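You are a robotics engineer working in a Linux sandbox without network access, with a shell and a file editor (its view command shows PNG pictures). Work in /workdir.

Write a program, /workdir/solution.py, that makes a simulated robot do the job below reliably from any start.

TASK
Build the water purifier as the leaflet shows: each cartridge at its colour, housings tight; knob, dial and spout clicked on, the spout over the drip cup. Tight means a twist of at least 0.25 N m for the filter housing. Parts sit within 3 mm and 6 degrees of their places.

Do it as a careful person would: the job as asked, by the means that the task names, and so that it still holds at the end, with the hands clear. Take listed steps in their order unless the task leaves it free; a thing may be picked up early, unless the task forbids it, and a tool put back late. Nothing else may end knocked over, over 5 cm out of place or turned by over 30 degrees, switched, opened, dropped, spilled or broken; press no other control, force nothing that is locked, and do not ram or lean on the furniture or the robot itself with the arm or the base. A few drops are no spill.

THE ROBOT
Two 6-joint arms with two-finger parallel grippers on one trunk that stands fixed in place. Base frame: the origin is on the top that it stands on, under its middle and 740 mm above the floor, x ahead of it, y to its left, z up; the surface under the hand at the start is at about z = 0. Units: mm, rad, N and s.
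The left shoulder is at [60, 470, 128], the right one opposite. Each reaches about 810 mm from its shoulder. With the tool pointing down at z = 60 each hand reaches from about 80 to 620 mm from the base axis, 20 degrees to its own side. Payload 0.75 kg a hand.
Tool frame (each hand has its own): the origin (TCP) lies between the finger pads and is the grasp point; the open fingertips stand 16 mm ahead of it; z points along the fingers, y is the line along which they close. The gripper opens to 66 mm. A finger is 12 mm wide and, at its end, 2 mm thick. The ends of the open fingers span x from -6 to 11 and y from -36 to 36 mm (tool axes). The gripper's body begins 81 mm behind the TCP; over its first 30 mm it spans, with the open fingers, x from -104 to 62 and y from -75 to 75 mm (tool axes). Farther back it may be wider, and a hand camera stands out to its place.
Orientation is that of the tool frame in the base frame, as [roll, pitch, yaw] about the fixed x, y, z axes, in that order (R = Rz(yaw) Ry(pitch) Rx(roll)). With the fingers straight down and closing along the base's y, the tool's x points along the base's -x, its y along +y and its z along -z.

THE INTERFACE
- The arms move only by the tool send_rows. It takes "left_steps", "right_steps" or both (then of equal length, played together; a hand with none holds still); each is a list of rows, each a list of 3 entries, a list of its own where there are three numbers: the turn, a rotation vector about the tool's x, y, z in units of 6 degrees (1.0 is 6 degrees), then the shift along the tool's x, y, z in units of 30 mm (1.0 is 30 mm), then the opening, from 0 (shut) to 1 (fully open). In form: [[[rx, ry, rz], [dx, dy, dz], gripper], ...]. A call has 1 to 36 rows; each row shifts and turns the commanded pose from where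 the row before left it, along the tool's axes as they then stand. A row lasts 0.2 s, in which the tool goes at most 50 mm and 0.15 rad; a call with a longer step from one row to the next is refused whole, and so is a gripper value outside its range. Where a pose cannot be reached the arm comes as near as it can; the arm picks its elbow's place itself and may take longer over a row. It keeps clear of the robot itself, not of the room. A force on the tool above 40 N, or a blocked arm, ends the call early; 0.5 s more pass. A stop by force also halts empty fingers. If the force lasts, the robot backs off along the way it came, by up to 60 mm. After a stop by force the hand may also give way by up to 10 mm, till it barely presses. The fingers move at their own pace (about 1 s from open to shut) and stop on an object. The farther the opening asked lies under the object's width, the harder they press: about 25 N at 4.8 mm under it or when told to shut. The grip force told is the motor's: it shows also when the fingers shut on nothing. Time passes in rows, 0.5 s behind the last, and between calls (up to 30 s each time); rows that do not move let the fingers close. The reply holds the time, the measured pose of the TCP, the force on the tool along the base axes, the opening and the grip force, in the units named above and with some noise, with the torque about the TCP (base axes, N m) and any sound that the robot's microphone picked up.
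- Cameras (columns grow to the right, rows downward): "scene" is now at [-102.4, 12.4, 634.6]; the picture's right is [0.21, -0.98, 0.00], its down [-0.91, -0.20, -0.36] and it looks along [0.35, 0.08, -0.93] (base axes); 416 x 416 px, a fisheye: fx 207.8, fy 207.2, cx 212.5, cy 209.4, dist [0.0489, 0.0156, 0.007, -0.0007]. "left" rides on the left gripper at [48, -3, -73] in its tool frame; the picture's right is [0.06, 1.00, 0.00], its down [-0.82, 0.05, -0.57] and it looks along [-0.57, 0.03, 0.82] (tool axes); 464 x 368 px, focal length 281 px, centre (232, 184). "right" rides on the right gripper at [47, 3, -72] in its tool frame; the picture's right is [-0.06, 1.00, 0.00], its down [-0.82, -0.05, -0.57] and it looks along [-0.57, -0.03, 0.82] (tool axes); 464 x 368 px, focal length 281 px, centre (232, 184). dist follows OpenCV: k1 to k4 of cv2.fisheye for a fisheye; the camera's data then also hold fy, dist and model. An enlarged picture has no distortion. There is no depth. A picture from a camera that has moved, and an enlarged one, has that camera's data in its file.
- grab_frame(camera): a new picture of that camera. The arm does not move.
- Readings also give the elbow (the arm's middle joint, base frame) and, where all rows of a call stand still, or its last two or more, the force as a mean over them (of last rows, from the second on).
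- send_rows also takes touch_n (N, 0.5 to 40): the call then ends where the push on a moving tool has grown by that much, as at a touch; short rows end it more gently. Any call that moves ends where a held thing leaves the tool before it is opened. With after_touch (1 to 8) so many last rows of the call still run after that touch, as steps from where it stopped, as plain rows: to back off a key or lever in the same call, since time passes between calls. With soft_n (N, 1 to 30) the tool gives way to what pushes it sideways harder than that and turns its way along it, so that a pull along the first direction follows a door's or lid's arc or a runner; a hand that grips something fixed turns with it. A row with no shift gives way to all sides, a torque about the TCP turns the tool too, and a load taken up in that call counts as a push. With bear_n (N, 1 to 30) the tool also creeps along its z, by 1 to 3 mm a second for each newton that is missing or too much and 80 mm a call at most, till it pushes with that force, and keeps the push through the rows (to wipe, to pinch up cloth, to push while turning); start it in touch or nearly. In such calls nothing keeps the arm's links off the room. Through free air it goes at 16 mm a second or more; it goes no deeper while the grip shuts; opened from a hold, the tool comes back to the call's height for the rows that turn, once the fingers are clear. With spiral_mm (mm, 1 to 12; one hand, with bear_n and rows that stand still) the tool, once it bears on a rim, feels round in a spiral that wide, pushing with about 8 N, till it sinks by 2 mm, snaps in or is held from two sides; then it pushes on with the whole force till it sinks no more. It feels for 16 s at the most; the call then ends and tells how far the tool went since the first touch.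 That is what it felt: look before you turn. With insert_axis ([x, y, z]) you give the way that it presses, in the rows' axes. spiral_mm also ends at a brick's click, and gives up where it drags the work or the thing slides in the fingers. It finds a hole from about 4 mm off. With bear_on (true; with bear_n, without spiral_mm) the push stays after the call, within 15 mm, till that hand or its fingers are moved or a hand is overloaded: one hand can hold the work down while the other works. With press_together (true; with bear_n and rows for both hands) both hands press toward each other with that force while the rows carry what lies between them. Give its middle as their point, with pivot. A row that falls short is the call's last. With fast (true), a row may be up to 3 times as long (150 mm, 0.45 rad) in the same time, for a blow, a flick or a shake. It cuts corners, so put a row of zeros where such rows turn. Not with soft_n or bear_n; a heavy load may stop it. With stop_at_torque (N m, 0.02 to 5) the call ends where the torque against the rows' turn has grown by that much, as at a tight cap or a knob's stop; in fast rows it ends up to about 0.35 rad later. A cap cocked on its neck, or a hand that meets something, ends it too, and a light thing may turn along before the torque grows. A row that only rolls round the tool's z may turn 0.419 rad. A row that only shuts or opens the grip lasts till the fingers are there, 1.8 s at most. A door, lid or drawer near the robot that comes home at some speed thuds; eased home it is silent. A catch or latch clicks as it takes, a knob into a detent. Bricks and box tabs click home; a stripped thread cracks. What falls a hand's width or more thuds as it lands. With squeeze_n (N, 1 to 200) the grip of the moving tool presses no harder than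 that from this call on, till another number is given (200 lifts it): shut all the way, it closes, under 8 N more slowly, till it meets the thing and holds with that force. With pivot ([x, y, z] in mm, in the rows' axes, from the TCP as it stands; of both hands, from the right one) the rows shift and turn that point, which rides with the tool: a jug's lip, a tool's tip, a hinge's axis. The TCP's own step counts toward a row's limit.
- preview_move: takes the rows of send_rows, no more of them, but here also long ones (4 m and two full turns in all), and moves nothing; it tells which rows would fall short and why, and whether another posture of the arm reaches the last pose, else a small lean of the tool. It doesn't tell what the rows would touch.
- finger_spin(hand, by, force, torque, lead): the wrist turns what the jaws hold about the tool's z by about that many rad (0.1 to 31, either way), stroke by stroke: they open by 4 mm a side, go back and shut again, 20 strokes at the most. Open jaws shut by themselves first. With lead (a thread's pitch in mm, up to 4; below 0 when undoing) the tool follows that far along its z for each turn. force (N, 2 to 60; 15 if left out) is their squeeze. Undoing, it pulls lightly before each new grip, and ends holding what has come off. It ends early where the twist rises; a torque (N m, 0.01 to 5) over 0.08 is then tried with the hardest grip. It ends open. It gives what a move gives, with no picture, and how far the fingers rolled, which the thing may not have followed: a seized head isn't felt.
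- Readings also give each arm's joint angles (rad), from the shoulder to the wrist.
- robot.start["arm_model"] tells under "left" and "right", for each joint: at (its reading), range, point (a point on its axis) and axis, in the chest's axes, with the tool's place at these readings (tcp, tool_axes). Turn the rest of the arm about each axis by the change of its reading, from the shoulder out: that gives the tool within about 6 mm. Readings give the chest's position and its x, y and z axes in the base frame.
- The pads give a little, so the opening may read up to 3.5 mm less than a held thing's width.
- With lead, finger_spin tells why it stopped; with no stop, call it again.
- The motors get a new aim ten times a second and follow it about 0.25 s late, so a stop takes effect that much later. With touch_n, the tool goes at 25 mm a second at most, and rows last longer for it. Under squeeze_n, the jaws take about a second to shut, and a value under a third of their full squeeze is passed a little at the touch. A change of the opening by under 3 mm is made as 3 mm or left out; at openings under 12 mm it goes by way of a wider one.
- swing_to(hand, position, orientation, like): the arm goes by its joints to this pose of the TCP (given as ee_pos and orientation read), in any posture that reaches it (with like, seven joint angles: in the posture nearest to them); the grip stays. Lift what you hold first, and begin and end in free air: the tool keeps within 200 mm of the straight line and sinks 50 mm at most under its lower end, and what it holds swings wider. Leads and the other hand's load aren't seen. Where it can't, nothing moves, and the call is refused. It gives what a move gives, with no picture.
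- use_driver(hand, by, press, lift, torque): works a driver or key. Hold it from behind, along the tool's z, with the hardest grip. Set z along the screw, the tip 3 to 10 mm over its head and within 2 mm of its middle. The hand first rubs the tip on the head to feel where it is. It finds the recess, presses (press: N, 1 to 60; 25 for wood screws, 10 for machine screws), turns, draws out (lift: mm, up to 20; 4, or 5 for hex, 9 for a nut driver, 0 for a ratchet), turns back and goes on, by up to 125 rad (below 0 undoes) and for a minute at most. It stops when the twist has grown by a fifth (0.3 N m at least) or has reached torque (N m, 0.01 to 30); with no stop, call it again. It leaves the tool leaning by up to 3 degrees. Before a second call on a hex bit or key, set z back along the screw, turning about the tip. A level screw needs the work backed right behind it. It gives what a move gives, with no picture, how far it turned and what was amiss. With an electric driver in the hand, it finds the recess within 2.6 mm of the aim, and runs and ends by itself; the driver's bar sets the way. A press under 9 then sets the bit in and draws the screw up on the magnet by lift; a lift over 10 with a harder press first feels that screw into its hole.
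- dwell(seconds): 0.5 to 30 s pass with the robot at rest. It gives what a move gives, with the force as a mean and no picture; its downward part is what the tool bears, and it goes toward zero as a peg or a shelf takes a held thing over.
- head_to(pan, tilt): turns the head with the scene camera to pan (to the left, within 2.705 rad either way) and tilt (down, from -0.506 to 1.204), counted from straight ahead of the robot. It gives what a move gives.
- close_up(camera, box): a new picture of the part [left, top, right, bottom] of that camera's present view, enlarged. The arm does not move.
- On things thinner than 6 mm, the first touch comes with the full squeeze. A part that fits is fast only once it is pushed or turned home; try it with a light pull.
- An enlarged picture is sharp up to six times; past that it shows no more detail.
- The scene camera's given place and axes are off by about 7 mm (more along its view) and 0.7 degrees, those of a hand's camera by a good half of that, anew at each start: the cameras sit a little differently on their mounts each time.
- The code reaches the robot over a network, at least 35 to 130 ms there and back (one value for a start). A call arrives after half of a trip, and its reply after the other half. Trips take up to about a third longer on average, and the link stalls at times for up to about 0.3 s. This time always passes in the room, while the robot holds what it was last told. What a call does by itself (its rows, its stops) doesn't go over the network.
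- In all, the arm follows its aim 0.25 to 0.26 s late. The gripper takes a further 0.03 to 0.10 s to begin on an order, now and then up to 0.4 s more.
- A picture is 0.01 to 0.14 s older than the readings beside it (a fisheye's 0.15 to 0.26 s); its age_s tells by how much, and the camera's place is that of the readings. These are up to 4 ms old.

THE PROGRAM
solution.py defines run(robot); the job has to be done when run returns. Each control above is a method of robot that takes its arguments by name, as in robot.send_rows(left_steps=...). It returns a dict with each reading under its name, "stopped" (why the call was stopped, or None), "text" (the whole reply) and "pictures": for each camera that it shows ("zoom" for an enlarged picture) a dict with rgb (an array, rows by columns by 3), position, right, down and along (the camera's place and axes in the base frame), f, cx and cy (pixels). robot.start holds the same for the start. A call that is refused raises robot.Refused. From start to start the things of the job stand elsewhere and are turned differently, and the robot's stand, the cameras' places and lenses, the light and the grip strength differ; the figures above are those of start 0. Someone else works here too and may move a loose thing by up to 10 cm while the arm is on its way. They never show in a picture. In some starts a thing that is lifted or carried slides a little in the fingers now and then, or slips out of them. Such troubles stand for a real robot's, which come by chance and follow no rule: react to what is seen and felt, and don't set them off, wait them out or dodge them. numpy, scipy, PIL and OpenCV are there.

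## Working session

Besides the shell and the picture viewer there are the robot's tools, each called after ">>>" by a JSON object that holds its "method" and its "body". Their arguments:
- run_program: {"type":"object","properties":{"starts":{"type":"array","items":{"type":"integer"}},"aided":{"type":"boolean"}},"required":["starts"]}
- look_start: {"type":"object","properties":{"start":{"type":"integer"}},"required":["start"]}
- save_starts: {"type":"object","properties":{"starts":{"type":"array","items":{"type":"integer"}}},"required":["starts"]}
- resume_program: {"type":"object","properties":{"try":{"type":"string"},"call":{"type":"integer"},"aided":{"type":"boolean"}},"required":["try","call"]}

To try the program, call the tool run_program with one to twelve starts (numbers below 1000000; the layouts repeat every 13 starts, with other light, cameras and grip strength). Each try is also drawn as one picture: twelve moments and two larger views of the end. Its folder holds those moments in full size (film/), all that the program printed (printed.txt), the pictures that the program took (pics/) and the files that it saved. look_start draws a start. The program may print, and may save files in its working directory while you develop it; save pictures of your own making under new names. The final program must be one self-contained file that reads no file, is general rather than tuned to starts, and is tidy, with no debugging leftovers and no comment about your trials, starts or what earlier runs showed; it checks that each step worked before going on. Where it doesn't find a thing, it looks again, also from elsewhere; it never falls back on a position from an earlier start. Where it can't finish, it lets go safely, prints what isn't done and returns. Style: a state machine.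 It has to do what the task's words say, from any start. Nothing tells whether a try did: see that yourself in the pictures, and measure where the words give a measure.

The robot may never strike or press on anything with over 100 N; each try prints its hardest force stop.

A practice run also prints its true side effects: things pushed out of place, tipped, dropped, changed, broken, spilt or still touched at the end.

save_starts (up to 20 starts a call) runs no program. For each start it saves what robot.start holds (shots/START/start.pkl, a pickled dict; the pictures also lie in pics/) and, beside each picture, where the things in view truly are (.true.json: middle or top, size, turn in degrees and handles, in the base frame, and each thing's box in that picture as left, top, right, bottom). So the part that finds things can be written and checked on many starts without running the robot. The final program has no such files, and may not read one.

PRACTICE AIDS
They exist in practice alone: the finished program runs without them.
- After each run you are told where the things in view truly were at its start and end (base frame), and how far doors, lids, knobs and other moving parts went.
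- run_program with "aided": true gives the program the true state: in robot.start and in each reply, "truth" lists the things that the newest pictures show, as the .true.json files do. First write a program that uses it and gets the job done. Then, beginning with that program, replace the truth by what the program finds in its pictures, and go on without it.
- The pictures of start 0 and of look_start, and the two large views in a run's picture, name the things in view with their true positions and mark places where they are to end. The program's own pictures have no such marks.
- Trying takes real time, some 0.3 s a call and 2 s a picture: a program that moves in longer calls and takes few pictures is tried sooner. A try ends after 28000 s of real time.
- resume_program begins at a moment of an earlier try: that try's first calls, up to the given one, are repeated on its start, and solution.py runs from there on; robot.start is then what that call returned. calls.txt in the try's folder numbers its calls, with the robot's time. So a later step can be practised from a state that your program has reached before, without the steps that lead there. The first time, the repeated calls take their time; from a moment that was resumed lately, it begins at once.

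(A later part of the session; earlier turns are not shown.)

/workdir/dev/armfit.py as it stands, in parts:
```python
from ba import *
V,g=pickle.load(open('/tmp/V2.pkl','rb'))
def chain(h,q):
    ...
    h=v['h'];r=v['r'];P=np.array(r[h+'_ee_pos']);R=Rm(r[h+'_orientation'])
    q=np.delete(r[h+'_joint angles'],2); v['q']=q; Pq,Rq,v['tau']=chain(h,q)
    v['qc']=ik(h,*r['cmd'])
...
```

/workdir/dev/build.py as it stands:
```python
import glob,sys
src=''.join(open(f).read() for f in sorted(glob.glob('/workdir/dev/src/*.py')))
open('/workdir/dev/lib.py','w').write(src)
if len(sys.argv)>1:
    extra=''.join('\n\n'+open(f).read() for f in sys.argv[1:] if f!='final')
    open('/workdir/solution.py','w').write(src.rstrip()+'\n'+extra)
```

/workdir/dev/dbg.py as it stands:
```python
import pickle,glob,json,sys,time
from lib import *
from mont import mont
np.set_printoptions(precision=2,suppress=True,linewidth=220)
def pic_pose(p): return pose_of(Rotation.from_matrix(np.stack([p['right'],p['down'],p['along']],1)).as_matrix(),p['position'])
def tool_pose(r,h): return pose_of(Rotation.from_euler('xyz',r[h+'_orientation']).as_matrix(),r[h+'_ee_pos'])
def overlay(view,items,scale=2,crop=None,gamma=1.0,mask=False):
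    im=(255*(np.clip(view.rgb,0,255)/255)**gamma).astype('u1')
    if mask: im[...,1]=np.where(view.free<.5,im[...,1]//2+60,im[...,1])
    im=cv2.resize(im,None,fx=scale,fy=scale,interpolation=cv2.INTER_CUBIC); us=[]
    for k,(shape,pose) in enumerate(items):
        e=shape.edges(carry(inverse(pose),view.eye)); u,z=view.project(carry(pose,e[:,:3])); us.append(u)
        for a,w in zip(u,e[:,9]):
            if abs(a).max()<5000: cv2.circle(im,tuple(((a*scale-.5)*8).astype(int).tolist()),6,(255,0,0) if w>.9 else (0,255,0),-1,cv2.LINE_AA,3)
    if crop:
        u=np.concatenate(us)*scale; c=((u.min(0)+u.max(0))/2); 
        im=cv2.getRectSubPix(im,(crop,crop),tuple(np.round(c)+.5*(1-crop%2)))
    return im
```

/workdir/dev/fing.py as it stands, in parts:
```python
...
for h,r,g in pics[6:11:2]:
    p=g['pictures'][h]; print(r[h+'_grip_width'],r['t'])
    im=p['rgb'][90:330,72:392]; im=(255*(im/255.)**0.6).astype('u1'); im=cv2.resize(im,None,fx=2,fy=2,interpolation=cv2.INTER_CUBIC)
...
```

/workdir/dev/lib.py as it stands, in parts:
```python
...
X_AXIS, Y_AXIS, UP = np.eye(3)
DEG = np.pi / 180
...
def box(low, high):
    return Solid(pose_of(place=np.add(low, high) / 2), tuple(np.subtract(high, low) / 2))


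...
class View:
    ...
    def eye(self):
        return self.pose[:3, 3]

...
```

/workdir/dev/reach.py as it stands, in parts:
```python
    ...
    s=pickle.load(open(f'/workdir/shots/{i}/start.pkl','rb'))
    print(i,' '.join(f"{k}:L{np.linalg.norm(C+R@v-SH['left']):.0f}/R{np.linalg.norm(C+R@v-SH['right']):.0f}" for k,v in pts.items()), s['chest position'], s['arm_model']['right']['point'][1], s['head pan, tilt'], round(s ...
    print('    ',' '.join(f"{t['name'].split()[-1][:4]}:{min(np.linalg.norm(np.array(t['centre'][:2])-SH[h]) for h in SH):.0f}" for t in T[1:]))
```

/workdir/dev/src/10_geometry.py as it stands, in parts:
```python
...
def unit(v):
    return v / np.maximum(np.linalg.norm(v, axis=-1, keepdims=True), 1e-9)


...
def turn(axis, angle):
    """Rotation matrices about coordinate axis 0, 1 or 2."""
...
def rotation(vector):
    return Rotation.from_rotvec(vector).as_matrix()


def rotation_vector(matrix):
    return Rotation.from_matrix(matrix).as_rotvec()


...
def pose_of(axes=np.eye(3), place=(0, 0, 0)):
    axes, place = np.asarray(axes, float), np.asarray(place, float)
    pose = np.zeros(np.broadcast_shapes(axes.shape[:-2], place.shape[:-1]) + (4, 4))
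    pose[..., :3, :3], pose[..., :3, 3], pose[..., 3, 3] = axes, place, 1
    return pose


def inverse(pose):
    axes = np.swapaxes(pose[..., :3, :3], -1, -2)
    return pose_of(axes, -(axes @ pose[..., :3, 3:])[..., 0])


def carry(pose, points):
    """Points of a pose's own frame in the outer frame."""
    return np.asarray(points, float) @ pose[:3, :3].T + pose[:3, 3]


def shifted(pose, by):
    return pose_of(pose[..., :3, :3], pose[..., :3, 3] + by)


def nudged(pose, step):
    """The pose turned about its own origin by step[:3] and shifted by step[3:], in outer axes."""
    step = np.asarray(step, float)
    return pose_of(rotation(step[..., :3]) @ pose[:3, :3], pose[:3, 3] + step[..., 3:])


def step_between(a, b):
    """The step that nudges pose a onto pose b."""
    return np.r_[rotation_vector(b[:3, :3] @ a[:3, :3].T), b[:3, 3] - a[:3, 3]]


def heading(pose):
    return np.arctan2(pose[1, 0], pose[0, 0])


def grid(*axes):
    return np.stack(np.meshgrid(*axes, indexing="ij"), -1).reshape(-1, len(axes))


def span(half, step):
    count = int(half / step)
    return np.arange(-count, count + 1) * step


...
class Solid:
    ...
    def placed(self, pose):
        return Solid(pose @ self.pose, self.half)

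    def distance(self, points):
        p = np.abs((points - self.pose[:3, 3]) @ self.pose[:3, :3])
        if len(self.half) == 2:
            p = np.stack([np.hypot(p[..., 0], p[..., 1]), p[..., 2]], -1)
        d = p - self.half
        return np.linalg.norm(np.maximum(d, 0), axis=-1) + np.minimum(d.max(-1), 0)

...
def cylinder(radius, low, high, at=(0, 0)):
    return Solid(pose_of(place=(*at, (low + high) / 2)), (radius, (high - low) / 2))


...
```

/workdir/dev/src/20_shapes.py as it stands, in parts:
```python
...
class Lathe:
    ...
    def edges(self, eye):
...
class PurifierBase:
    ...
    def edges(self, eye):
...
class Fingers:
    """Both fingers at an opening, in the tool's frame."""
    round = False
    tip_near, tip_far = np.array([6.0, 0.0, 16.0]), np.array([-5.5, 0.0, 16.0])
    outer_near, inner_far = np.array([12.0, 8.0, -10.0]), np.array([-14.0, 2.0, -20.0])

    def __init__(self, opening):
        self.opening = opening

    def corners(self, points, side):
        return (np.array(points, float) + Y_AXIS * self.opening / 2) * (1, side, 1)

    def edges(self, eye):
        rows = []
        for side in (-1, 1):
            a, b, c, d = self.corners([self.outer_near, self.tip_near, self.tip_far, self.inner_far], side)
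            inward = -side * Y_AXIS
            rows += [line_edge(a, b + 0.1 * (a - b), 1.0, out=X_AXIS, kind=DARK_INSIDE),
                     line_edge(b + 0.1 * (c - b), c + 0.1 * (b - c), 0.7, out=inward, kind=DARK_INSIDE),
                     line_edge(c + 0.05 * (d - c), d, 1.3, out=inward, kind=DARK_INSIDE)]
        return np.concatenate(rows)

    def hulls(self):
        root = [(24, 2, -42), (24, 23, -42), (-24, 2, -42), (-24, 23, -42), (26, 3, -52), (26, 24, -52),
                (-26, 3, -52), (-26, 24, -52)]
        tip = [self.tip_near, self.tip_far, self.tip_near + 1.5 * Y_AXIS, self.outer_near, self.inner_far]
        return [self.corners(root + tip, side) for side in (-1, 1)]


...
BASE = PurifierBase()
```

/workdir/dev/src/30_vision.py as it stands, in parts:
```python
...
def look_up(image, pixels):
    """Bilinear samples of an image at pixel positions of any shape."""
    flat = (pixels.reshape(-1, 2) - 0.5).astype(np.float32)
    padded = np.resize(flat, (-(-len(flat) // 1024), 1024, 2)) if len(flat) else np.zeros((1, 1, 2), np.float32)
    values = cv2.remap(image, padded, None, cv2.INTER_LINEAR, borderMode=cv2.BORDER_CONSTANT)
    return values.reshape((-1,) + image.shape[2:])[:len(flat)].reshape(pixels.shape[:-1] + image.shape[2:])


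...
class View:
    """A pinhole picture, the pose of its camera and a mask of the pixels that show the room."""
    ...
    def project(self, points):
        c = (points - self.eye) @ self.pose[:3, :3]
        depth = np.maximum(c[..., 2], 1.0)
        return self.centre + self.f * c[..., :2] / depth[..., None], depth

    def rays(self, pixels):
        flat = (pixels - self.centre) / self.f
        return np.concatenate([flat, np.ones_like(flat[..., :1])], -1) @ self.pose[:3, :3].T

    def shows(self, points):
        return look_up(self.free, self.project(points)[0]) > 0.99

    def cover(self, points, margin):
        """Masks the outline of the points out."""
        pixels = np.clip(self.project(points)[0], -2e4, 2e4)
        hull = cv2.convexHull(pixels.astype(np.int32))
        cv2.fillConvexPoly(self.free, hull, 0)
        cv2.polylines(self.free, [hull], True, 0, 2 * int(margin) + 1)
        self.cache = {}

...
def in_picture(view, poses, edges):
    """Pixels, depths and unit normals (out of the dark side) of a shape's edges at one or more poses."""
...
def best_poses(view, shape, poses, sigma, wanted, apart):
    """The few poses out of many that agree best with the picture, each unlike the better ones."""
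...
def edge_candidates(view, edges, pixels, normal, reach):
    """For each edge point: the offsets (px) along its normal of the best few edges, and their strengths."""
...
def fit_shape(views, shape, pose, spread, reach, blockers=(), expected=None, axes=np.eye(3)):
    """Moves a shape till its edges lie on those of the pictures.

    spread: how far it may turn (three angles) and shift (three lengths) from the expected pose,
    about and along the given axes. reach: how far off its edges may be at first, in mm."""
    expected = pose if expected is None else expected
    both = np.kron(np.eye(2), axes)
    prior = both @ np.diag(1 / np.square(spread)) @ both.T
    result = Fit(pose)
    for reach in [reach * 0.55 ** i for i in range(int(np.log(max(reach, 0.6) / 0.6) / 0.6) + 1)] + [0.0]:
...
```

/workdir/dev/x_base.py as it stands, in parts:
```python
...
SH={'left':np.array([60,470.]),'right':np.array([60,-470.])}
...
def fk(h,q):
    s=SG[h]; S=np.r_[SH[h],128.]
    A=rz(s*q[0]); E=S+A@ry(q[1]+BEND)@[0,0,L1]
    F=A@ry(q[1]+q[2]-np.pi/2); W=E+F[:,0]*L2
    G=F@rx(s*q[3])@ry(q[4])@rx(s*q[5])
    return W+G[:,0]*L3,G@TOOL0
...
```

```bash
cd /workdir/dev; python3 - <<'EOF'
s=open('src/20_shapes.py').read()
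s=s.replace("np.array([6.0, 0.0, 16.0]), np.array([-5.5, 0.0, 16.0])","np.array([8.4, 0.25, 16.0]), np.array([-2.05, 0.2, 16.0])").replace("np.array([12.0, 8.0, -10.0]), np.array([-14.0, 2.0, -20.0])","np.array([13.4, 12.5, -10.0]), np.array([-15.2, 3.9, -20.0])")
open('src/20_shapes.py','w').write(s)
EOF
python3 build.py; cat > cal2.py <<'EOF'
from dbg import *
from x_base import fk,SH
from armfit import chain
V,g=pickle.load(open('/tmp/V2.pkl','rb'))
def FK(h,q): P,R=fk(h,q); return pose_of(R,P)
def raw(view,shape,pose):
    e=shape.edges(carry(inverse(pose),view.eye)); e=e[view.shows(carry(pose,e[:,:3]))]
    u,z,n=in_picture(view,pose,e); pl,st=edge_candidates(view,e,u,n,3); i=(st*np.exp(-.5*pl**2)).argmax(1); r=np.arange(len(e)); pl,st=pl[r,i],st[r,i]
    ok=(st>.4)&(abs(pl)<1.2); return e[ok,:3],(u+pl[:,None]*n-view.centre)[ok],n[ok]*np.sqrt(e[ok,9:10])
P=pose_of(place=grid(span(12,1.5),span(12,1.5),span(16,2)))
S={}
for v in V:
    h=v['h']; key=(v['run'],h); read=tool_pose(v['r'],h); given=inverse(read)@pic_pose(v)
    if key not in S:
        vw=View(v['rgb'],v['f'],(232,184),given); F=Fingers(66)
        f=fit_shape([vw],F,best_poses(vw,F,P,2.0,1,5)[0],[.005]*3+[5]*3,4,expected=np.eye(4))
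        S[key]=dict(given=given,fing=raw(vw,F,f.pose),fp=f.pose,obs=[],base=pose_of(v['Rb'],v['C']*[1,1,0]),f=v['f'])
    if v['n']<120: continue
    vw=View(v['rgb'],v['f'],(232,184),pose_of(v['R'],v['t']*.992+[0,0,24]),1-v['mask'])
    f=fit_shape([vw],BASE,np.eye(4),[.1]*3+[20]*3,2)
    q=np.delete(v['r'][h+'_joint angles'],2)
    if f.found>.6: S[key]['obs'].append((q,read,chain(h,q)[2],raw(vw,BASE,f.pose),inverse(vw.pose)@f.pose,f.found))
pickle.dump(S,open('/tmp/S.pkl','wb'))
EOF
cat > cal3.py <<'EOF'
from dbg import *
from x_base import fk,SH
def FK(h,q): P,R=fk(h,q); return pose_of(R,P)
S=pickle.load(open('/tmp/S.pkl','rb'))
def rs(T,raw,f):
    X,m,n=raw; c=carry(T,X); return ((f*c[:,:2]/c[:,2:]-m)*n).sum(1)
sc=np.r_[[.01]*3,1,1,1]
for name,fs,flex,ln in (('plain',1e-6,1e-6,1e-6),('focal',2,1e-6,1e-6),('flex',1e-6,2,1e-6),('len',1e-6,1e-6,3),('all',2,2,3)):
  print(name)
  for (run,h),s in S.items():
    sig=np.r_[[5]*6,[.6]*3,3.5,3.5,5,.1,.1,.5,.5,.5,2,fs,[flex]*6,ln]
    def cams(x):
        mount=nudged(s['given'],x[6:12]*sc); B=nudged(s['base'],x[12:18]*sc)
        return mount,[inverse(FK(h,q+x[:6]/100+x[19:25]*tau/100)@inverse(FK(h,q))@read@pose_of(place=(0,0,x[25]))@mount)@B for q,read,tau,*_ in s['obs']]
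    def f(x):
        mount,T=cams(x); F=s['f']*(1+x[18]/100)
        return np.concatenate([rs(t,o[3],F)*.15 for t,o in zip(T,s['obs'])]+[rs(inverse(mount),s['fing'],F)*.5,x/sig])
    x0=np.zeros(26); r=least_squares(f,x0,x_scale=np.minimum(sig,1)); x=r.x
    E=[]
    for t,o in zip(cams(x)[1],s['obs']): E.append(np.r_[np.degrees(rotation_vector(t[:3,:3]@o[4][:3,:3].T)),(t@inverse(o[4]))[:3]@[0,0,200,1]-[0,0,200]])
    print(' ',run[-1],h[0],len(E),'px',round(np.sqrt((r.fun[:-26]**2).mean())/.15,2),'err',np.std(E,0),'off',x[:6].round(1),'cam',x[6:12].round(1),'z',x[17].round(1),'f',x[18].round(2),x[19:].round(1) if flex>1 or ln>1 else '')
EOF
python3 cal2.py; time python3 cal3.py
```

```text
plain
  0 r 12 px 0.61 err [0.29 0.35 0.3  0.38 0.38 0.59] off [ 2.  -0.6  0.5 -5.5 -1.5 -8.2] cam [  0.3  -0.1   0.2   3.8   0.6 -11.9] z 4.5 f -0.0 
  0 l 18 px 0.68 err [0.52 0.6  0.37 0.82 0.41 0.94] off [ 1.1  0.3  0.5 -6.   1.8  1. ] cam [-0.7 -0.1  0.3  0.3 -1.6 -1.9] z 2.1 f -0.0 
  2 r 14 px 0.71 err [0.38 0.46 0.38 1.   0.79 1.59] off [-1.2 -0.3 -0.4  6.3 -1.9  4.2] cam [  0.1   0.4  -0.3   3.6   1.5 -10.7] z 2.7 f -0.0 
  2 l 16 px 0.62 err [0.5  0.54 0.36 0.73 0.43 0.62] off [-0.9 -0.1  0.2 -0.6  2.2  2.1] cam [ 0.3 -0.6 -0.   0.1 -6.  -3.3] z 2.4 f -0.0 
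  8 r 11 px 1.1 err [0.41 0.33 0.26 0.39 1.03 0.66] off [-1.2  0.4 -1.5 -0.7  5.3  0.3] cam [ 0.3  0.8 -0.4 -0.3 -4.2  1.3] z 5.2 f -0.0 
  8 l 18 px 0.54 err [0.47 0.57 0.38 0.74 0.35 0.82] off [ 2.   0.5  0.4 -4.7 -1.9  4.1] cam [ 0.   0.2 -0.2 -3.6  0.2 -2.1] z 1.2 f -0.0 
focal
  0 r 12 px 0.6 err [0.29 0.37 0.31 0.46 0.41 0.64] off [ 2.1 -0.4  0.3 -5.5 -1.5 -8.1] cam [  0.3  -0.4   0.2   3.4   0.6 -10.7] z 4.2 f -0.96 
  0 l 18 px 0.67 err [0.51 0.59 0.36 0.8  0.41 0.94] off [ 1.1  0.4  0.4 -6.   1.8  1. ] cam [-0.7 -0.2  0.3  0.3 -1.6 -1.6] z 2.0 f -0.25 
  2 r 14 px 0.71 err [0.37 0.46 0.38 1.   0.79 1.55] off [-1.3 -0.1 -0.5  6.3 -1.9  4.2] cam [  0.1   0.2  -0.3   3.4   1.5 -10. ] z 2.4 f -0.55 
  2 l 16 px 0.61 err [0.5  0.51 0.33 0.67 0.41 0.64] off [-0.9  0.1  0.1 -0.6  2.3  2.1] cam [ 0.3 -0.8 -0.  -0.1 -6.  -2.7] z 2.1 f -0.54 
  8 r 11 px 1.05 err [0.42 0.37 0.28 0.37 1.01 0.71] off [-1.1  0.9 -1.8 -0.7  5.4  0.4] cam [ 0.4  0.4 -0.4 -0.8 -4.2  3. ] z 4.7 f -1.57 
  8 l 18 px 0.54 err [0.46 0.54 0.36 0.7  0.35 0.8 ] off [ 2.   0.6  0.3 -4.7 -1.8  4.1] cam [ 0.   0.  -0.2 -3.7  0.2 -1.8] z 1.1 f -0.34 
flex
  0 r 12 px 0.61 err [0.27 0.35 0.3  0.38 0.4  0.53] off [ 2.1 -0.2  1.2 -5.5 -1.4 -8.1] cam [  0.3  -0.2   0.2   3.9   0.6 -11.8] z 4.1 f -0.0 [ 0.  -0.  -0.2  0.6  0.3 -0.   0. ]
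  0 l 18 px 0.6 err [0.47 0.54 0.33 0.76 0.37 0.66] off [ 1.2  3.  -2.8 -6.1  2.1  0.9] cam [-0.7 -0.   0.3  0.3 -1.6 -1.8] z -0.8 f -0.0 [ 0.  -0.2  0.6 -1.  -0.5 -0.  -0. ]
  2 r 14 px 0.64 err [0.35 0.48 0.38 1.02 0.5  0.97] off [-1.2 -2.3  3.4  6.2 -2.3  4.1] cam [  0.1   0.1  -0.3   3.8   1.5 -10.6] z 3.6 f -0.0 [-0.   0.2 -0.8  0.9  0.8  0.1  0. ]
  2 l 16 px 0.6 err [0.49 0.53 0.35 0.7  0.41 0.53] off [-0.9  1.2 -0.8 -0.6  2.3  2.1] cam [ 0.3 -0.6 -0.   0.  -6.  -3.3] z 1.0 f -0.0 [ 0.  -0.1  0.1 -0.6 -0.   0.1  0. ]
  8 r 11 px 0.85 err [0.4  0.33 0.24 0.43 0.71 0.65] off [-1.1  1.8  4.5 -0.6  5.2  0.7] cam [ 0.4  0.9 -0.3 -0.5 -4.1  1.6] z 4.3 f -0.0 [-0.  -0.1 -1.9 -0.9  2.2  0.   0. ]
  8 l 18 px 0.53 err [0.49 0.53 0.35 0.69 0.34 0.87] off [ 2.   1.4 -0.6 -4.8 -1.8  4. ] cam [ 0.   0.1 -0.2 -3.6  0.2 -2.1] z -0.2 f -0.0 [ 0.  -0.1  0.2  0.1 -0.1  0.  -0. ]
len
  0 r 12 px 0.61 err [0.29 0.34 0.29 0.37 0.38 0.58] off [ 2.  -0.7  0.5 -5.5 -1.5 -8.2] cam [  0.3  -0.1   0.2   3.8   0.6 -12. ] z 4.4 f -0.0 [ 0.  -0.   0.   0.   0.  -0.   0.2]
  0 l 18 px 0.68 err [0.48 0.55 0.34 0.76 0.42 1.01] off [ 1.1  0.7  0.  -6.   2.   1.1] cam [-0.7 -0.1  0.3  0.3 -1.5 -1.7] z 2.8 f 0.0 [-0.  -0.   0.  -0.   0.  -0.  -1.8]
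  2 r 14 px 0.71 err [0.39 0.47 0.38 1.   0.79 1.69] off [-1.2 -0.6 -0.1  6.2 -2.   4.2] cam [  0.1   0.4  -0.3   3.6   1.5 -10.9] z 2.4 f -0.0 [ 0.   0.  -0.   0.  -0.   0.   1.5]
  2 l 16 px 0.62 err [0.49 0.52 0.34 0.7  0.42 0.68] off [-0.9  0.1  0.1 -0.6  2.3  2.1] cam [ 0.3 -0.6 -0.   0.  -6.  -3.2] z 2.7 f -0.0 [-0. -0.  0. -0.  0.  0. -1.]
  8 r 11 px 1.04 err [0.42 0.39 0.29 0.41 0.98 0.67] off [-1.2  1.1 -2.1 -0.7  5.6  0.4] cam [ 0.3  0.8 -0.4 -0.4 -4.2  1.6] z 5.9 f -0.0 [ 0.  -0.  -0.  -0.   0.   0.  -2.7]
  8 l 18 px 0.54 err [0.46 0.54 0.36 0.71 0.35 0.79] off [ 2.   0.7  0.2 -4.7 -1.8  4.1] cam [ 0.   0.2 -0.2 -3.6  0.2 -2.1] z 1.4 f -0.0 [-0.  -0.   0.  -0.   0.   0.  -0.7]
all
  0 r 12 px 0.57 err [0.23 0.29 0.26 0.39 0.35 0.54] off [ 2.1 -0.8  2.1 -5.5 -1.6 -8.1] cam [  0.3  -0.4   0.2   3.5   0.6 -10.7] z 3.2 f -1.04 [ 0.  -0.  -0.4  0.3  1.3 -0.   3.2]
  0 l 18 px 0.6 err [0.45 0.5  0.3  0.72 0.36 0.65] off [ 1.2  3.4 -2.6 -6.1  2.   0.9] cam [-0.8 -0.1  0.3  0.1 -1.6 -1.4] z -0.6 f -0.43 [ 0.  -0.2  0.5 -1.5 -1.  -0.1 -0.9]
  2 r 14 px 0.63 err [0.36 0.48 0.38 1.   0.5  1.02] off [-1.2 -2.6  3.5  6.2 -2.4  4.1] cam [ 0.1 -0.1 -0.3  3.4  1.5 -9.8] z 2.4 f -0.81 [ 0.   0.2 -0.8  0.3  1.5  0.1  2.7]
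  2 l 16 px 0.58 err [0.49 0.49 0.32 0.61 0.41 0.51] off [-0.9  1.6 -0.4 -0.6  2.2  2.1] cam [ 0.3 -0.7 -0.  -0.4 -6.  -2.4] z 0.5 f -0.94 [-0.  -0.1 -0.  -1.6 -0.5  0.1  0.1]
  8 r 11 px 0.82 err [0.4  0.28 0.21 0.42 0.66 0.69] off [-1.1  0.9  5.4 -0.7  5.   0.7] cam [ 0.4  0.8 -0.3 -0.6 -4.1  2.2] z 3.3 f -0.62 [ 0.  -0.1 -2.  -1.   3.5 -0.   3.9]
  8 l 18 px 0.53 err [0.46 0.48 0.32 0.63 0.35 0.85] off [ 2.   1.9 -0.6 -4.8 -1.8  4. ] cam [-0.   0.1 -0.3 -3.7  0.2 -1.7] z 0.1 f -0.44 [-0.  -0.1  0.1 -0.4 -0.8  0.  -1.1]
real	0m11.600s
user	0m22.899s
sys	0m0.068s
```

```bash
cd /workdir/dev/src; cat > 40_arm.py <<'EOF'
# -------------------------------------------------------------------- arms

UPPER_ARM, ELBOW_BEND = np.hypot(300, 59.55), np.arctan2(59.55, 300)
FOREARM, HAND = 300.0, 199.7
FULL_OPENING = 66.0
TOOL_IN_LINK = np.array([[0.0, 0, 1], [0, 1, 0], [-1, 0, 0]])
POINTING_DOWN = np.diag([-1.0, 1, -1])
PINCH = np.array([3.0, 0.0, 16.0])  # the middle between the fingertips, in the tool's frame


class Trouble(Exception):
    """A step did not work; the state machine decides what to try next."""


def tool_axes(bearing, lean):
    """Fingers level with each other, pointing down and leaning toward the bearing."""
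    return turn(2, bearing) @ turn(1, -np.asarray(lean, float)) @ POINTING_DOWN


def hand_points(opening):
    """Points on the hand's surface in the tool's frame; the fingers come first."""
    fingers = []
    for z, back, front, inner, outer in ((16, -2, 8.5, 0, 2), (6, -6, 11, 0.5, 6.5), (-6, -10, 14, 1, 11),
                                         (-20, -15, 18, 2, 16), (-34, -21, 22, 3, 21), (-48, -26, 27, 3, 24),
                                         (-64, -22, 22, 3, 24)):
        fingers += [(x, side * (opening / 2 + y), z) for side in (-1, 1) for x in (back, (back + front) / 2, front)
                    for y in (inner, outer)]
    bar = grid((-21, 23), np.linspace(-75, 75, 9), (-72, -102))
    camera = grid((26, 42, 62), (-9, 9), (-71, -92))
    block = [(x, y, z) for x, z in ((-36, -80), (-62, -103), (-78, -96), (-95, -89), (-113, -118), (-72, -137))
             for y in (-22, 0, 22)]
    wrist = [(33 * np.cos(a), 33 * np.sin(a), z) for z in (-125, -160, -195, -225) for a in np.arange(6) * 60 * DEG]
    return np.concatenate([fingers, bar, camera, block, wrist])


class Arm:
    """One arm with its camera. Joints and poses are the true ones unless named as read or aimed."""

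    def __init__(self, rig, side):
        self.rig, self.side = rig, side
        start = rig.reading
        model = start["arm_model"][side]
        self.sign = np.sign(model["axis"][0][2])
        self.shoulder = np.add(model["point"][1], start["chest position"])
        self.limits = np.delete(model["range"], 2, 0)
        self.offsets = np.zeros(6)
        picture = start["pictures"][side]
        self.told_mount = inverse(self.read_pose) @ camera_pose(picture)
        self.mount = self.told_mount
        self.focal = picture["f"]
        self.size = np.array(picture["rgb"].shape[1::-1])
        self.jaw = 1.0
        self.aim = self.read_joints
        self.aim_known = False
        self.bias = np.zeros(6)
        self.way = np.zeros(6)

    # kinematics

    def links(self, q):
        """The elbow, the wrist and the tool's pose."""
        q = np.moveaxis(np.asarray(q, float), -1, 0)
        waist = turn(2, self.sign * q[0])
        elbow = self.shoulder + (waist @ turn(1, q[1] + ELBOW_BEND))[..., 2] * UPPER_ARM
        forearm = waist @ turn(1, q[1] + q[2] - np.pi / 2)
        wrist = elbow + forearm[..., 0] * FOREARM
        hand = forearm @ turn(0, self.sign * q[3]) @ turn(1, q[4]) @ turn(0, self.sign * q[5])
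        return elbow, wrist, pose_of(hand @ TOOL_IN_LINK, wrist + hand[..., 0] * HAND)

    def forward(self, q):
        return self.links(q)[2]

    def solve(self, pose):
        """Joints for tool poses, and how much room (rad) they leave to every limit; below 0: out of reach."""
        d = pose[..., :3, 3] - pose[..., :3, 2] * HAND - self.shoulder
        reach = np.linalg.norm(d, axis=-1)
        waist = np.arctan2(d[..., 1], d[..., 0])
        raised = np.arccos(np.clip((UPPER_ARM ** 2 + reach ** 2 - FOREARM ** 2) / (2 * UPPER_ARM * reach), -1, 1))
        bent = np.arccos(np.clip((reach ** 2 - UPPER_ARM ** 2 - FOREARM ** 2) / (2 * UPPER_ARM * FOREARM), -1, 1))
        shoulder = np.arctan2(np.hypot(d[..., 0], d[..., 1]), d[..., 2]) - raised - ELBOW_BEND
        elbow = bent + ELBOW_BEND
        forearm = turn(2, waist) @ turn(1, shoulder + elbow - np.pi / 2)
        m = np.swapaxes(forearm, -1, -2) @ pose[..., :3, :3] @ TOOL_IN_LINK.T
        q = np.stack([self.sign * waist, shoulder, elbow, self.sign * np.arctan2(m[..., 1, 0], -m[..., 2, 0]),
                      np.arccos(np.clip(m[..., 0, 0], -1, 1)), self.sign * np.arctan2(m[..., 0, 1], m[..., 0, 2])], -1)
        read = q - self.offsets
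        room = np.minimum(read - self.limits[:, 0], self.limits[:, 1] - read).min(-1) - 0.04
        return q, np.min([room, bent - 0.2, q[..., 4] - 0.3, 2.0 - np.abs(q[..., 3]), 2.0 - np.abs(q[..., 0])], 0)

    def joint_step(self, q, pose, target):
        """The small change of joints that moves the tool from the pose to the target."""
        scale = np.array([150, 150, 150, 1, 1, 1])
        here = self.forward(q)
        slopes = np.stack([step_between(here, t) for t in self.forward(q + 1e-5 * np.eye(6))], 1) * 1e5
        slopes *= scale[:, None]
        return np.linalg.solve(slopes.T @ slopes + 100 * np.eye(6), slopes.T @ (step_between(pose, target) * scale))

    # readings

    def reads(self, name):
        return self.rig.reading[f"{self.side}_{name}"]

    @property
    def read_pose(self):
        return pose_of(Rotation.from_euler("xyz", self.reads("orientation")).as_matrix(), self.reads("ee_pos"))

    @property
    def read_joints(self):
        q = np.delete(self.reads("joint angles"), 2)
        return q + self.joint_step(q, self.forward(q), self.read_pose)

    @property
    def joints(self):
        return self.read_joints + self.offsets

    @property
    def pose(self):
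        return self.forward(self.joints)

    @property
    def opening(self):
        return self.reads("grip_width")

    # motion

    def lag(self, q, way):
        """How far the aim must lead joints that move in the given ways, against weight and friction."""
        elbow, wrist, _ = self.links(q)
        lever = np.linalg.norm(wrist[..., :2] - self.shoulder[:2], axis=-1)[..., None] / 1000
        sag = np.array([0, 2, -9, 0, -1, 0]) + lever * np.array([0, -42, 0, 0, 0, 0])
        friction = np.array([5, 5, 8, 4, 3, 4]) + lever * np.array([0, 14, 0, 0, 0, 0])
        return (sag + friction * way) / 1000 + self.bias

    def send(self, rows, **options):
        self.rig.take(self.rig.robot.send_rows(**{f"{self.side}_steps": rows}, **options))
        return self.rig.reading["stopped"]

    def lose_aim(self):
        self.way, self.bias = np.zeros(6), np.zeros(6)
        self.aim = self.read_joints + self.lag(self.read_joints, self.way)
        self.aim_known = False

    def renew_aim(self):
        """Sets the aim afresh, in free air, after a call that left it unknown."""
        if not self.aim_known:
            self.lose_aim()
            aim = self.forward(self.aim)
            try:
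                self.rig.take(self.rig.robot.swing_to(
                    hand=self.side, position=aim[:3, 3].tolist(), like=np.insert(self.aim, 2, 0).tolist(),
                    orientation=Rotation.from_matrix(aim[:3, :3]).as_euler("xyz").tolist()))
                self.aim_known = True
            except self.rig.robot.Refused:
                pass

    def follow(self, path, learn=True, **options):
        """Plays a path of joints, one row each. Returns why it was stopped, or None."""
        last, aims = self.read_joints, [self.aim]
        for q in np.asarray(path) - self.offsets:
            moves = np.abs(q - last) > 4e-4
            self.way = np.where(moves, np.sign(q - last), self.way)
            aims.append(np.where(moves, q + self.lag(q, self.way), aims[-1]))
            last = np.where(moves, q, last)
        moved = np.abs(aims[-1] - self.aim) > 0
        rows = []
        poses = self.forward(aims)
        for before, after in zip(poses, poses[1:]):
            step = step_between(np.eye(4), inverse(before) @ after)
            parts = int(max(np.linalg.norm(step[:3]) / 0.145, np.linalg.norm(step[3:]) / 48)) + 1
            for i in range(parts):
                shift = rotation(-step[:3] * i / parts) @ step[3:] / parts
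                rows.append([(step[:3] / parts / (6 * DEG)).tolist(), (shift / 30).tolist(), self.jaw])
        for some in np.array_split(np.arange(len(rows)), -(-len(rows) // 36)):
            stopped = self.send([rows[i] for i in some], **options)
            if stopped:
                self.lose_aim()
                return stopped
        self.aim = aims[-1]
        if learn:
            self.bias += np.clip(0.7 * (last - self.read_joints), -0.01, 0.01) * moved
        return None

    def line(self, target, speed):
        """Joints along the straight way to a tool pose, a row's travel apart."""
        start = self.pose
        step = step_between(start, target)
        count = int(max(np.linalg.norm(step[3:]) / (speed * 0.2), np.linalg.norm(step[:3]) / 0.08)) + 1
        path, room = self.solve(nudged(start, np.arange(1, count + 1)[:, None] / count * step))
        if room.min() < -0.17 or np.abs(np.diff([self.joints, *path], axis=0)).max() > 0.8:
            raise Trouble("a straight move leaves the arm's reach")
        return path

    def glide(self, target, speed=80):
        stopped = self.follow(self.line(target, speed))
        if stopped:
            raise Trouble(f"the {self.side} arm was stopped: {stopped}")

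    def settle(self, target, within=0.6, point=PINCH, tries=7):
        """Works against the joints' friction till a point of the tool is where the target has it."""
        for _ in range(tries + 1):
            pose, q = self.pose, self.joints
            miss = carry(target, point) - carry(pose, point)
            error = max(np.linalg.norm(miss * (1, 1, 0.6)), np.linalg.norm(step_between(pose, target)[:3]) * 50)
            if error < within or _ == tries:
                return error
            stopped = self.follow([q + self.joint_step(q, pose, target)])
            if stopped:
                raise Trouble(f"the {self.side} arm was stopped: {stopped}")

    def travel(self, corners):
        """Runs through a list of joints, easing in and out."""
        corners = np.array(corners)
        dense = np.concatenate([np.linspace(a, b, 25, endpoint=False) for a, b in zip(corners, corners[1:])]
                               + [corners[-1:]])
        poses = self.forward(dense)
        shift = np.linalg.norm(np.diff(poses[:, :3, 3], axis=0), axis=1) / 42
        spin = Rotation.from_matrix(np.swapaxes(poses[:-1, :3, :3], 1, 2) @ poses[1:, :3, :3]).magnitude() / 0.13
        clock = np.r_[0, np.cumsum(np.max([shift, spin, np.abs(np.diff(dense, axis=0)).max(1) / 0.17], 0))]
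        pace = np.ones(int(clock[-1]) + 3)
        pace[[0, -1]], pace[[1, -2]] = 0.3, np.minimum(pace[[1, -2]], 0.7)
        ticks = np.cumsum(pace) / pace.sum() * clock[-1]
        stopped = self.follow(np.stack([np.interp(ticks, clock, joint) for joint in dense.T], 1))
        if stopped:
            raise Trouble(f"the {self.side} arm was stopped: {stopped}")

    def set_jaw(self, opening, squeeze=200):
        self.jaw = float(np.clip(opening / FULL_OPENING, 0, 1))
        self.send([[[0, 0, 0], [0, 0, 0], self.jaw]], squeeze_n=squeeze)

    # pictures

    def look(self, around=None, zoom=1.0):
        """A picture of the hand camera with the fingers masked; enlarged around a point if asked."""
        pose = self.pose
        camera = pose @ self.mount
        if around is None or zoom <= 1:
            picture = self.rig.robot.grab_frame(camera=self.side)["pictures"][self.side]
        else:
            c = carry(inverse(camera), around)
            half = self.size / 2 / zoom
            middle = np.clip(self.size / 2 + self.focal * c[:2] / max(c[2], 1), half, self.size - half)
            window = np.round(np.r_[middle - half, middle + half]).astype(int).tolist()
            picture = self.rig.robot.close_up(camera=self.side, box=window)["pictures"]["zoom"]
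        view = View(picture["rgb"], picture["f"], (picture["cx"], picture["cy"]), camera)
        for hull in Fingers(self.opening).hulls():
            view.cover(carry(pose, hull), 3 + view.f / 140)
        return view


def camera_pose(picture):
    axes = np.stack([picture["right"], picture["down"], picture["along"]], 1)
    return pose_of(Rotation.from_matrix(axes).as_matrix(), picture["position"])


class Rig:
    """The robot and its newest readings."""

    def __init__(self, robot):
        self.robot = robot
        self.reading = dict(robot.start)
        self.arms = [Arm(self, side) for side in ("left", "right")]

    def take(self, reply):
        self.reading.update(reply)
        self.reading["text"] = reply["text"]


EOF
cat > 50_planning.py <<'EOF'
# ---------------------------------------------------------------- planning

def clearance(points, solids, limit=60.0):
    """The least distance of each set of points (..., n, 3) from the solids, up to the limit."""
    least = np.full(points.shape[:-2], limit)
    flat = points.reshape(-1, 3)
    if not len(flat):
        return least
    low, high = flat.min(0) - limit, flat.max(0) + limit
    for solid in solids:
        middle, size = solid.pose[:3, 3], np.linalg.norm(solid.half)
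        if np.all(middle + size > low) and np.all(middle - size < high):
            least = np.minimum(least, solid.distance(points).min(-1))
    return least


def surface_points(shape):
    """Points over the outside of a shape's cylinders."""
    points = []
    for solid in shape.solids:
        radius, half = solid.half
        rings = grid(np.arange(10) * 36 * DEG, np.linspace(-half, half, 2 + int(half / 10)))
        points.append(carry(solid.pose, np.c_[radius * np.cos(rings[:, 0]), radius * np.sin(rings[:, 0]), rings[:, 1]]))
    return np.concatenate(points)


def spread_over(poses, points):
    return points @ np.swapaxes(poses[..., :3, :3], -1, -2) + poses[..., None, :3, 3]


def arm_clearance(arm, q, points, solids):
    """Room of the hand's points and of the arm's links from the solids and the table."""
    elbow, wrist, tool = arm.links(q)
    hand = spread_over(tool, points)
    links = elbow[..., None, :] + np.linspace(0, 1, 8)[:, None] * (wrist - elbow)[..., None, :]
    return np.min([clearance(hand, solids), hand[..., 2].min(-1), clearance(links, solids, 100) - 38], 0)


def plan_path(arm, goal, points, solids, margin=35.0):
    """Corners of a way through joint space that keeps a margin, except near its own ends."""
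    start = arm.joints
    ends = np.array([start, goal])
    end_room = arm_clearance(arm, ends, points, solids)
    end_points = spread_over(arm.forward(ends), points[::12])
    random = np.random.default_rng(0)

    def is_free(a, b):
        q = np.linspace(a, b, 3 + int(np.abs(b - a) @ (45, 45, 30, 16, 16, 9)))
        spots = spread_over(arm.forward(q), points[::12])
        gone = np.linalg.norm(spots[:, None] - end_points, axis=-1).max(-1)
        needed = np.minimum(margin, (end_room - 3 + 0.25 * np.maximum(gone - 20, 0)).min(1))
        return np.all(arm_clearance(arm, q, points, solids) >= needed)

    def raised(q, up, back):
        pose = arm.forward(q)
        inward = unit((arm.shoulder - pose[:3, 3]) * (1, 1, 0))
        lifted, room = arm.solve(shifted(pose, up * UP + back * inward))
        return lifted if room > 0 and np.abs(lifted - q).max() < 1.2 else q - np.array([0, up / 520, 0, 0, 0, 0])

    if is_free(start, goal):
        return [start, goal]
    lifts = [(0, 0), (50, 0), (100, 0), (100, 50), (160, 0), (170, 70), (240, 50), (300, 100)]
    exits = [[(up, q) for up, back in lifts for q in [raised(end, up, back)] if not up or is_free(end, q)]
             for end in ends]
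    for _, a, b in sorted(((i + j, a, b) for i, a in exits[0] for j, b in exits[1]), key=lambda way: way[0]):
        if is_free(a, b):
            return [start, a, b, goal]
    trees = [[[end, q] for _, q in found] for end, found in zip(ends, exits)]
    for attempt in range(500):
        grown, other = trees[attempt % 2], trees[1 - attempt % 2]
        branch = grown[random.integers(len(grown))]
        q = branch[-1] + random.normal((0, -0.1, 0, 0, 0, 0), (0.15, 0.15, 0.2, 0.2, 0.25, 0.4))
        if arm.solve(arm.forward(q))[1] < 0 or q[4] < 0.3 or not is_free(branch[-1], q):
            continue
        grown.append(branch + [q])
        for far in sorted(other, key=lambda way: way[-1][1])[:2]:
            if is_free(q, far[-1]):
                way = grown[-1] + far[::-1]
                return way[::-1] if attempt % 2 else way
    if margin > 12:
        return plan_path(arm, goal, points, solids, margin / 2)
    raise Trouble("no free way for the arm")


EOF
cat > 60_survey.py <<'EOF'
# ------------------------------------------------------------- head camera

def fisheye_pixels(picture, points):
    c = carry(inverse(camera_pose(picture)), points)
    angle = np.arctan2(np.hypot(c[:, 0], c[:, 1]), c[:, 2])
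    bent = angle * np.polyval([*picture["dist"][::-1], 1], angle ** 2)
    return (picture["cx"], picture["cy"]) + unit(c[:, :2]) * bent[:, None] * (picture["f"], picture["fy"])


class HeadCamera:
    """Joins enlarged pictures into one view that looks straight down from the head."""
    area = np.array([(-20.0, -720.0), (720.0, 660.0)])
    tile = 340.0

    def __init__(self, rig):
        self.rig = rig
        self.correction = np.eye(4)
        self.turn_to(0.0, 1.0)

    def turn_to(self, pan, tilt):
        self.rig.take(self.rig.robot.head_to(pan=pan, tilt=tilt))
        self.rig.take(self.rig.robot.dwell(seconds=0.5))
        self.wide = self.rig.robot.grab_frame(camera="scene")["pictures"]["scene"]

    def look(self, area=None):
        low, high = self.area if area is None else np.clip(area, *self.area)
        camera = camera_pose(self.wide) @ self.correction
        eye = camera[:3, 3]
        size = np.ceil(high - low).astype(int)[::-1]
        overhead = pose_of(np.array([[0, -1, 0], [-1, 0, 0], [0, 0, -1]]), eye)
        centre = (high - eye[:2])[::-1]
        pixels = grid(np.arange(size[1]) + 0.5, np.arange(size[0]) + 0.5).reshape(size[1], size[0], 2)
        table = np.dstack([high - pixels, np.zeros(size[::-1])]).astype(np.float32)
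        total, weights = np.zeros((size[1], size[0], 3), np.float32), np.zeros((size[1], size[0], 1), np.float32)
        counts = np.ceil((high - low) / (self.tile * 1.1)).astype(int)
        half = (high - low) / counts / 2
        middles = low + half * (1 + 2 * grid(*map(np.arange, counts)))
        for middle in middles[np.argsort(np.abs(middles[:, 1]) + 0.01 * middles[:, 0])]:
            corners = np.c_[middle + (half + 25) * grid((-1, 0, 1), (-1, 0, 1)), np.zeros(9)]
            outline = fisheye_pixels(self.wide, corners)
            side = min(np.ptp(outline, axis=0).max(), 300)
            corner = np.clip((outline.min(0) + outline.max(0) - side) / 2, 0, self.wide["rgb"].shape[0] - side)
            window = np.round(np.r_[corner, corner + side]).astype(int).tolist()
            picture = self.rig.robot.close_up(camera="scene", box=window)["pictures"]["zoom"]
            tile = View(picture["rgb"], picture["f"], (picture["cx"], picture["cy"]), camera)
            spots = tile.project(table)[0].astype(np.float32)
            colours = cv2.remap(tile.rgb, spots - 0.5, None, cv2.INTER_CUBIC)
            border = np.minimum(spots, np.subtract(tile.rgb.shape[1::-1], spots)).min(-1, keepdims=True)
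            weight = (np.clip(border - 3, 0, 60) ** 2).astype(np.float32)
            shared = (weight[..., 0] > 0) & (weights[..., 0] > 0)
            if shared.sum() > 500:
                colours *= np.median((total[shared] / weights[shared] + 1) / (colours[shared] + 1), axis=0)
            total += colours * weight
            weights += weight
        free = cv2.erode((weights[..., 0] > 0).astype(np.float32), np.ones((7, 7)))
        return View(total / np.maximum(weights, 1e-6), eye[2], centre, overhead, free)


def find_base(view):
    """The purifier's base in an overhead view, by its likeness to a white slab with labels and heads."""
    cell = 3.0
    grey = cv2.resize(view.rgb.min(2), None, fx=1 / cell, fy=1 / cell, interpolation=cv2.INTER_AREA)
    grey = cv2.copyMakeBorder(grey, 40, 40, 40, 40, cv2.BORDER_CONSTANT, value=float(np.median(grey)))
    spots = -grid(span(62, 1), span(62, 1)) * cell * (1 - BASE.deck / view.eye[2])
    found = []
    for yaw in np.arange(0, 360, 4) * DEG:
        p = spots @ turn(2, yaw)[:2, :2]
        shade = np.where((np.abs(p) < BASE.half).all(1), 1.0, 0.45)
        for head in BASE.heads:
            shade[np.linalg.norm(p - head[:2], axis=1) < 25] = 0.5
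        for label in BASE.labels[1:]:
            shade[(np.abs(p - label[:2]) < (33, 8)).all(1)] = 0.2
        near = (np.abs(p) < np.add(BASE.half, 12)).all(1)
        pattern = ((shade - shade[near].mean()) * near).reshape(125, 125).astype(np.float32)
        likeness = cv2.matchTemplate(grey, pattern, cv2.TM_CCORR)
        row, column = np.unravel_index(likeness.argmax(), likeness.shape)
        ray = view.rays((np.array([column, row]) + 62.5 - 40) * cell)
        place = view.eye + ray * (BASE.deck - view.eye[2]) / ray[2] - BASE.deck * UP
        found.append((likeness.max(), pose_of(turn(2, yaw), place)))
    found.sort(key=lambda item: -item[0])
    fits = [fit_shape([view], BASE, pose, [0.015, 0.015, 0.1, 20, 20, 8], 9) for _, pose in found[:8]]
    return max(fits, key=lambda fit: fit.found * fit.visible)


def level(pose, height=0.0):
    return pose_of(turn(2, heading(pose)), (*pose[:2, 3], height))


# ------------------------------------------------------------- calibration

class Calibration:
    """Finds the offsets of the joints and the cameras' true places from sightings of the
    purifier's base and of the fingers."""
    arm_spread = np.array([0.02, 0.006, 0.006, 0.06, 0.04, 0.06, 0.007, 0.007, 0.007, 4, 4, 6])
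    head_spread = np.array([0.012, 0.012, 0.012, 7, 7, 10])
    slack = np.array([0.003, 0.003, 0.003, 0.5, 0.5, 0.5])

    def __init__(self, arms, head, view, fit):
        self.arms, self.head = arms, head
        self.head_camera = camera_pose(head.wide)
        self.sightings = []
        self.first_base = self.base = level(fit.pose)
        self.state = np.zeros(33)
        self.add(None, None, self.head_camera @ head.correction, fit)

    def add(self, arm, joints, camera, fit):
        """Notes a fit: of the base, or of the fingers if an arm but no joints are given."""
        lever = np.eye(6)
        lever[3:, :3] = -np.cross(np.eye(3), fit.pose[:3, 3] - carry(camera, UP * 150))
        doubt = np.linalg.inv(fit.information / 4 + np.diag([1, 1, 1, 1e-4, 1e-4, 1e-4]))
        if joints is not None:
            doubt += lever @ np.diag(self.slack ** 2) @ lever.T
        whiten = np.linalg.inv(np.linalg.cholesky(doubt))
        self.sightings.append((arm, joints, camera, fit.pose, whiten))

    def unpack(self, state):
        per_arm = {arm: state[12 * i:12 * i + 12] * self.arm_spread for i, arm in enumerate(self.arms)}
        return ({arm: x[:6] for arm, x in per_arm.items()},
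                {arm: nudged(arm.told_mount, x[6:]) for arm, x in per_arm.items()},
                nudged(self.head_camera, state[24:30] * self.head_spread),
                nudged(self.first_base, np.r_[0, 0, state[30] * 0.1, state[31:] * 40, 0]))

    def misses(self, state):
        offsets, mounts, head, base = self.unpack(state)
        misses = [state]
        for arm, joints, camera, seen, whiten in self.sightings:
            if arm is None:
                relative = inverse(head) @ base
            elif joints is None:
                relative = inverse(mounts[arm])
            else:
                relative = inverse(arm.forward(joints + offsets[arm]) @ mounts[arm]) @ base
            miss = whiten @ step_between(seen, camera @ relative)
            misses.append(miss / (1 + miss @ miss / 40) ** 0.3)
        return np.concatenate(misses)

    def solve(self):
        self.state = least_squares(self.misses, self.state, max_nfev=12).x
        offsets, mounts, head, self.base = self.unpack(self.state)
        for arm in self.arms:
            arm.offsets, arm.mount = offsets[arm], mounts[arm]
        self.head.correction = inverse(self.head_camera) @ head

    def see_fingers(self, arm):
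        picture = arm.rig.robot.grab_frame(camera=arm.side)["pictures"][arm.side]
        view = View(picture["rgb"], picture["f"], (picture["cx"], picture["cy"]), arm.mount)
        fingers = Fingers(arm.opening)
        guesses = pose_of(place=grid(span(14, 1.5), span(12, 1.5), span(18, 2)))
        fits = [fit_shape([view], fingers, pose, [0.007] * 3 + [6] * 3, 3, expected=np.eye(4))
                for pose in best_poses(view, fingers, guesses, 2.0, 3, 3)]
        fit = max(fits, key=lambda fit: fit.found)
        if fit.found > 0.7:
            self.add(arm, None, view.pose, fit)
        return fit.found > 0.7

    def see_base(self, arm, doubt):
        """Looks at the base from where the arm is; doubt is how far off (rad) the camera may point."""
        view = arm.look()
        turns = grid(span(doubt, 0.015), span(doubt, 0.015), span(doubt, 0.035)) @ view.pose[:3, :3].T
        about = pose_of(place=view.eye - 60 * view.pose[:3, 2])
        guesses = about @ pose_of(rotation(turns)) @ inverse(about) @ self.base
        fits = [fit_shape([view], BASE, pose, [0.1] * 3 + [20] * 3, 7)
                for pose in best_poses(view, BASE, guesses, 2.0, 3, 6)]
        fit = max(fits, key=lambda fit: fit.found * fit.visible)
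        good = fit.found > 0.6 and fit.visible > 0.25
        if good:
            self.add(arm, arm.read_joints, view.pose, fit)
            self.solve()
        return good


EOF
cd ..; cat > t_cal.py <<'EOF'
import pickle, time, sys
LOG=open('log.txt','w',buffering=1)
np.set_printoptions(precision=2,suppress=True,linewidth=220)
def say(*a): print(*a,file=LOG)
def park(arm):
    T=pose_of(tool_axes(0,0),arm.shoulder+[230,-arm.sign*30,170])
    arm.renew_aim(); arm.travel([arm.joints,arm.solve(T)[0]])
def keep(v): return dict(rgb=v.rgb.clip(0,255).astype('u1'),f=v.f,c=v.centre,pose=v.pose,free=v.free.astype('u1'))
def calibrate(robot):
    rig=Rig(robot); t0=time.time()
    for a in rig.arms: park(a)
    head=HeadCamera(rig); v=head.look(); fit=find_base(v); say('base',fit.pose[:3,3],heading(fit.pose)/DEG,fit.found,fit.visible,time.time()-t0)
    cal=Calibration(rig.arms,head,v,fit)
    for a in rig.arms: say('fingers',cal.see_fingers(a))
    cal.solve()
    for a in rig.arms:
        n=0
        for lean,roll,dist,u in ((0.2,0,260,0),(0.1,1.3,210,-50),(0.1,-1.3,210,50),(-0.55,2.6,220,0),(-0.55,-2.6,220,0),(0.45,0,240,0),(-0.2,0,260,0)):
            X=carry(cal.base,[u,0,24]); az=np.arctan2(*(X-a.shoulder)[1::-1])
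            for extra in (0,.15,.3,.45,.6):
                R=turn(2,az)@turn(1,-extra)@turn(2,-az)@tool_axes(az+roll,lean)
                T=pose_of(R,X-R@(a.mount[:3,3]+a.mount[:3,:3]@unit(np.array([0,-.2,1]))*dist))
                q,room=a.solve(T)
                if room>0.05 and carry(T,hand_points(66))[:,2].min()>110: break
            else: say('skip',lean,roll); continue
            solids=[s.placed(cal.base) for s in BASE.solids]+[box((150,-650,0),(650,-90,140))]
            a.travel(plan_path(a,q,hand_points(66),solids))
            ok=cal.see_base(a,[.16,.08,.05][min(n,2)]); n+=ok
            say(a.side,ok,extra,a.offsets*100,step_between(a.told_mount,a.mount)*[100,100,100,1,1,1],cal.base[:2,3],heading(cal.base)/DEG,round(time.time()-t0),rig.reading['t'])
        T=pose_of(tool_axes(0,0),a.shoulder+[230,-a.sign*30,170]); a.travel(plan_path(a,a.solve(T)[0],hand_points(66),solids))
    say('miss',np.linalg.norm(cal.misses(cal.state)[33:].reshape(-1,6),axis=1),cal.state[24:30])
    return rig,head,cal
EOF
cat > t1.py <<'EOF'
def run(robot):
    rig,head,cal=calibrate(robot)
    truth=robot.start['truth']
    out={'scene':keep(head.look()),'views':[],'base':cal.base}
    out['truth']=truth=robot.grab_frame(camera='scene')['truth']
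    solids=[s.placed(cal.base) for s in BASE.solids]+[cylinder(max(t['size'][:2] if t['tilt']<45 else t['size'])/2+5,0,t['foot_top_z'][1],t['centre'][:2]) for t in truth if 'base' not in t['name']]
    items=[(t['name'],np.array(t['centre']),max(t['size'])) for t in truth if 'base' not in t['name']]
    items+=[('b',carry(cal.base,p+[0,0,10]),60) for p in (BASE.heads[1],BASE.knob_post,BASE.stub,BASE.seat)]
    for a in rig.arms:
        for name,X,size in items:
            if min(rig.arms,key=lambda b:np.linalg.norm(b.shoulder-X)) is not a: continue
            az=np.arctan2(*(X-a.shoulder)[1::-1])
            for lean,roll in ((0.0,0),(0.55,0)):
                for dist in (190,230,280):
                    R=tool_axes(az+roll,lean+(dist-190)/400); T=pose_of(R,X-R@(a.mount[:3,3]+a.mount[:3,:3]@unit(np.array([0,-.3,1]))*dist))
                    q,room=a.solve(T)
                    if room>0.05 and arm_clearance(a,q,hand_points(66),solids)>25 and T[0,3]<480: break
                else: continue
                try: a.travel(plan_path(a,q,hand_points(66),solids))
                except Trouble as e: say(e); continue
                errs=[round(float(a.settle(T,tries=0)),1)]
                if lean==0:
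                    for k in range(5):
                        errs.append(round(float(a.settle(T,.5,tries=1)),1))
                        if errs[-1]<.5: break
                say(name,errs)
                out['views'].append((name,X,keep(a.look()),keep(a.look(X,np.clip(dist*368/281/size/1.5,1,5)))))
        T=pose_of(tool_axes(0,0),a.shoulder+[230,-a.sign*30,170]); a.travel(plan_path(a,a.solve(T)[0],hand_points(66),solids))
    pickle.dump(out,open('log.pkl','wb'))
EOF
python3 build.py t_cal.py t1.py; python3 -c "import lib"
```

```text
(no output)
```

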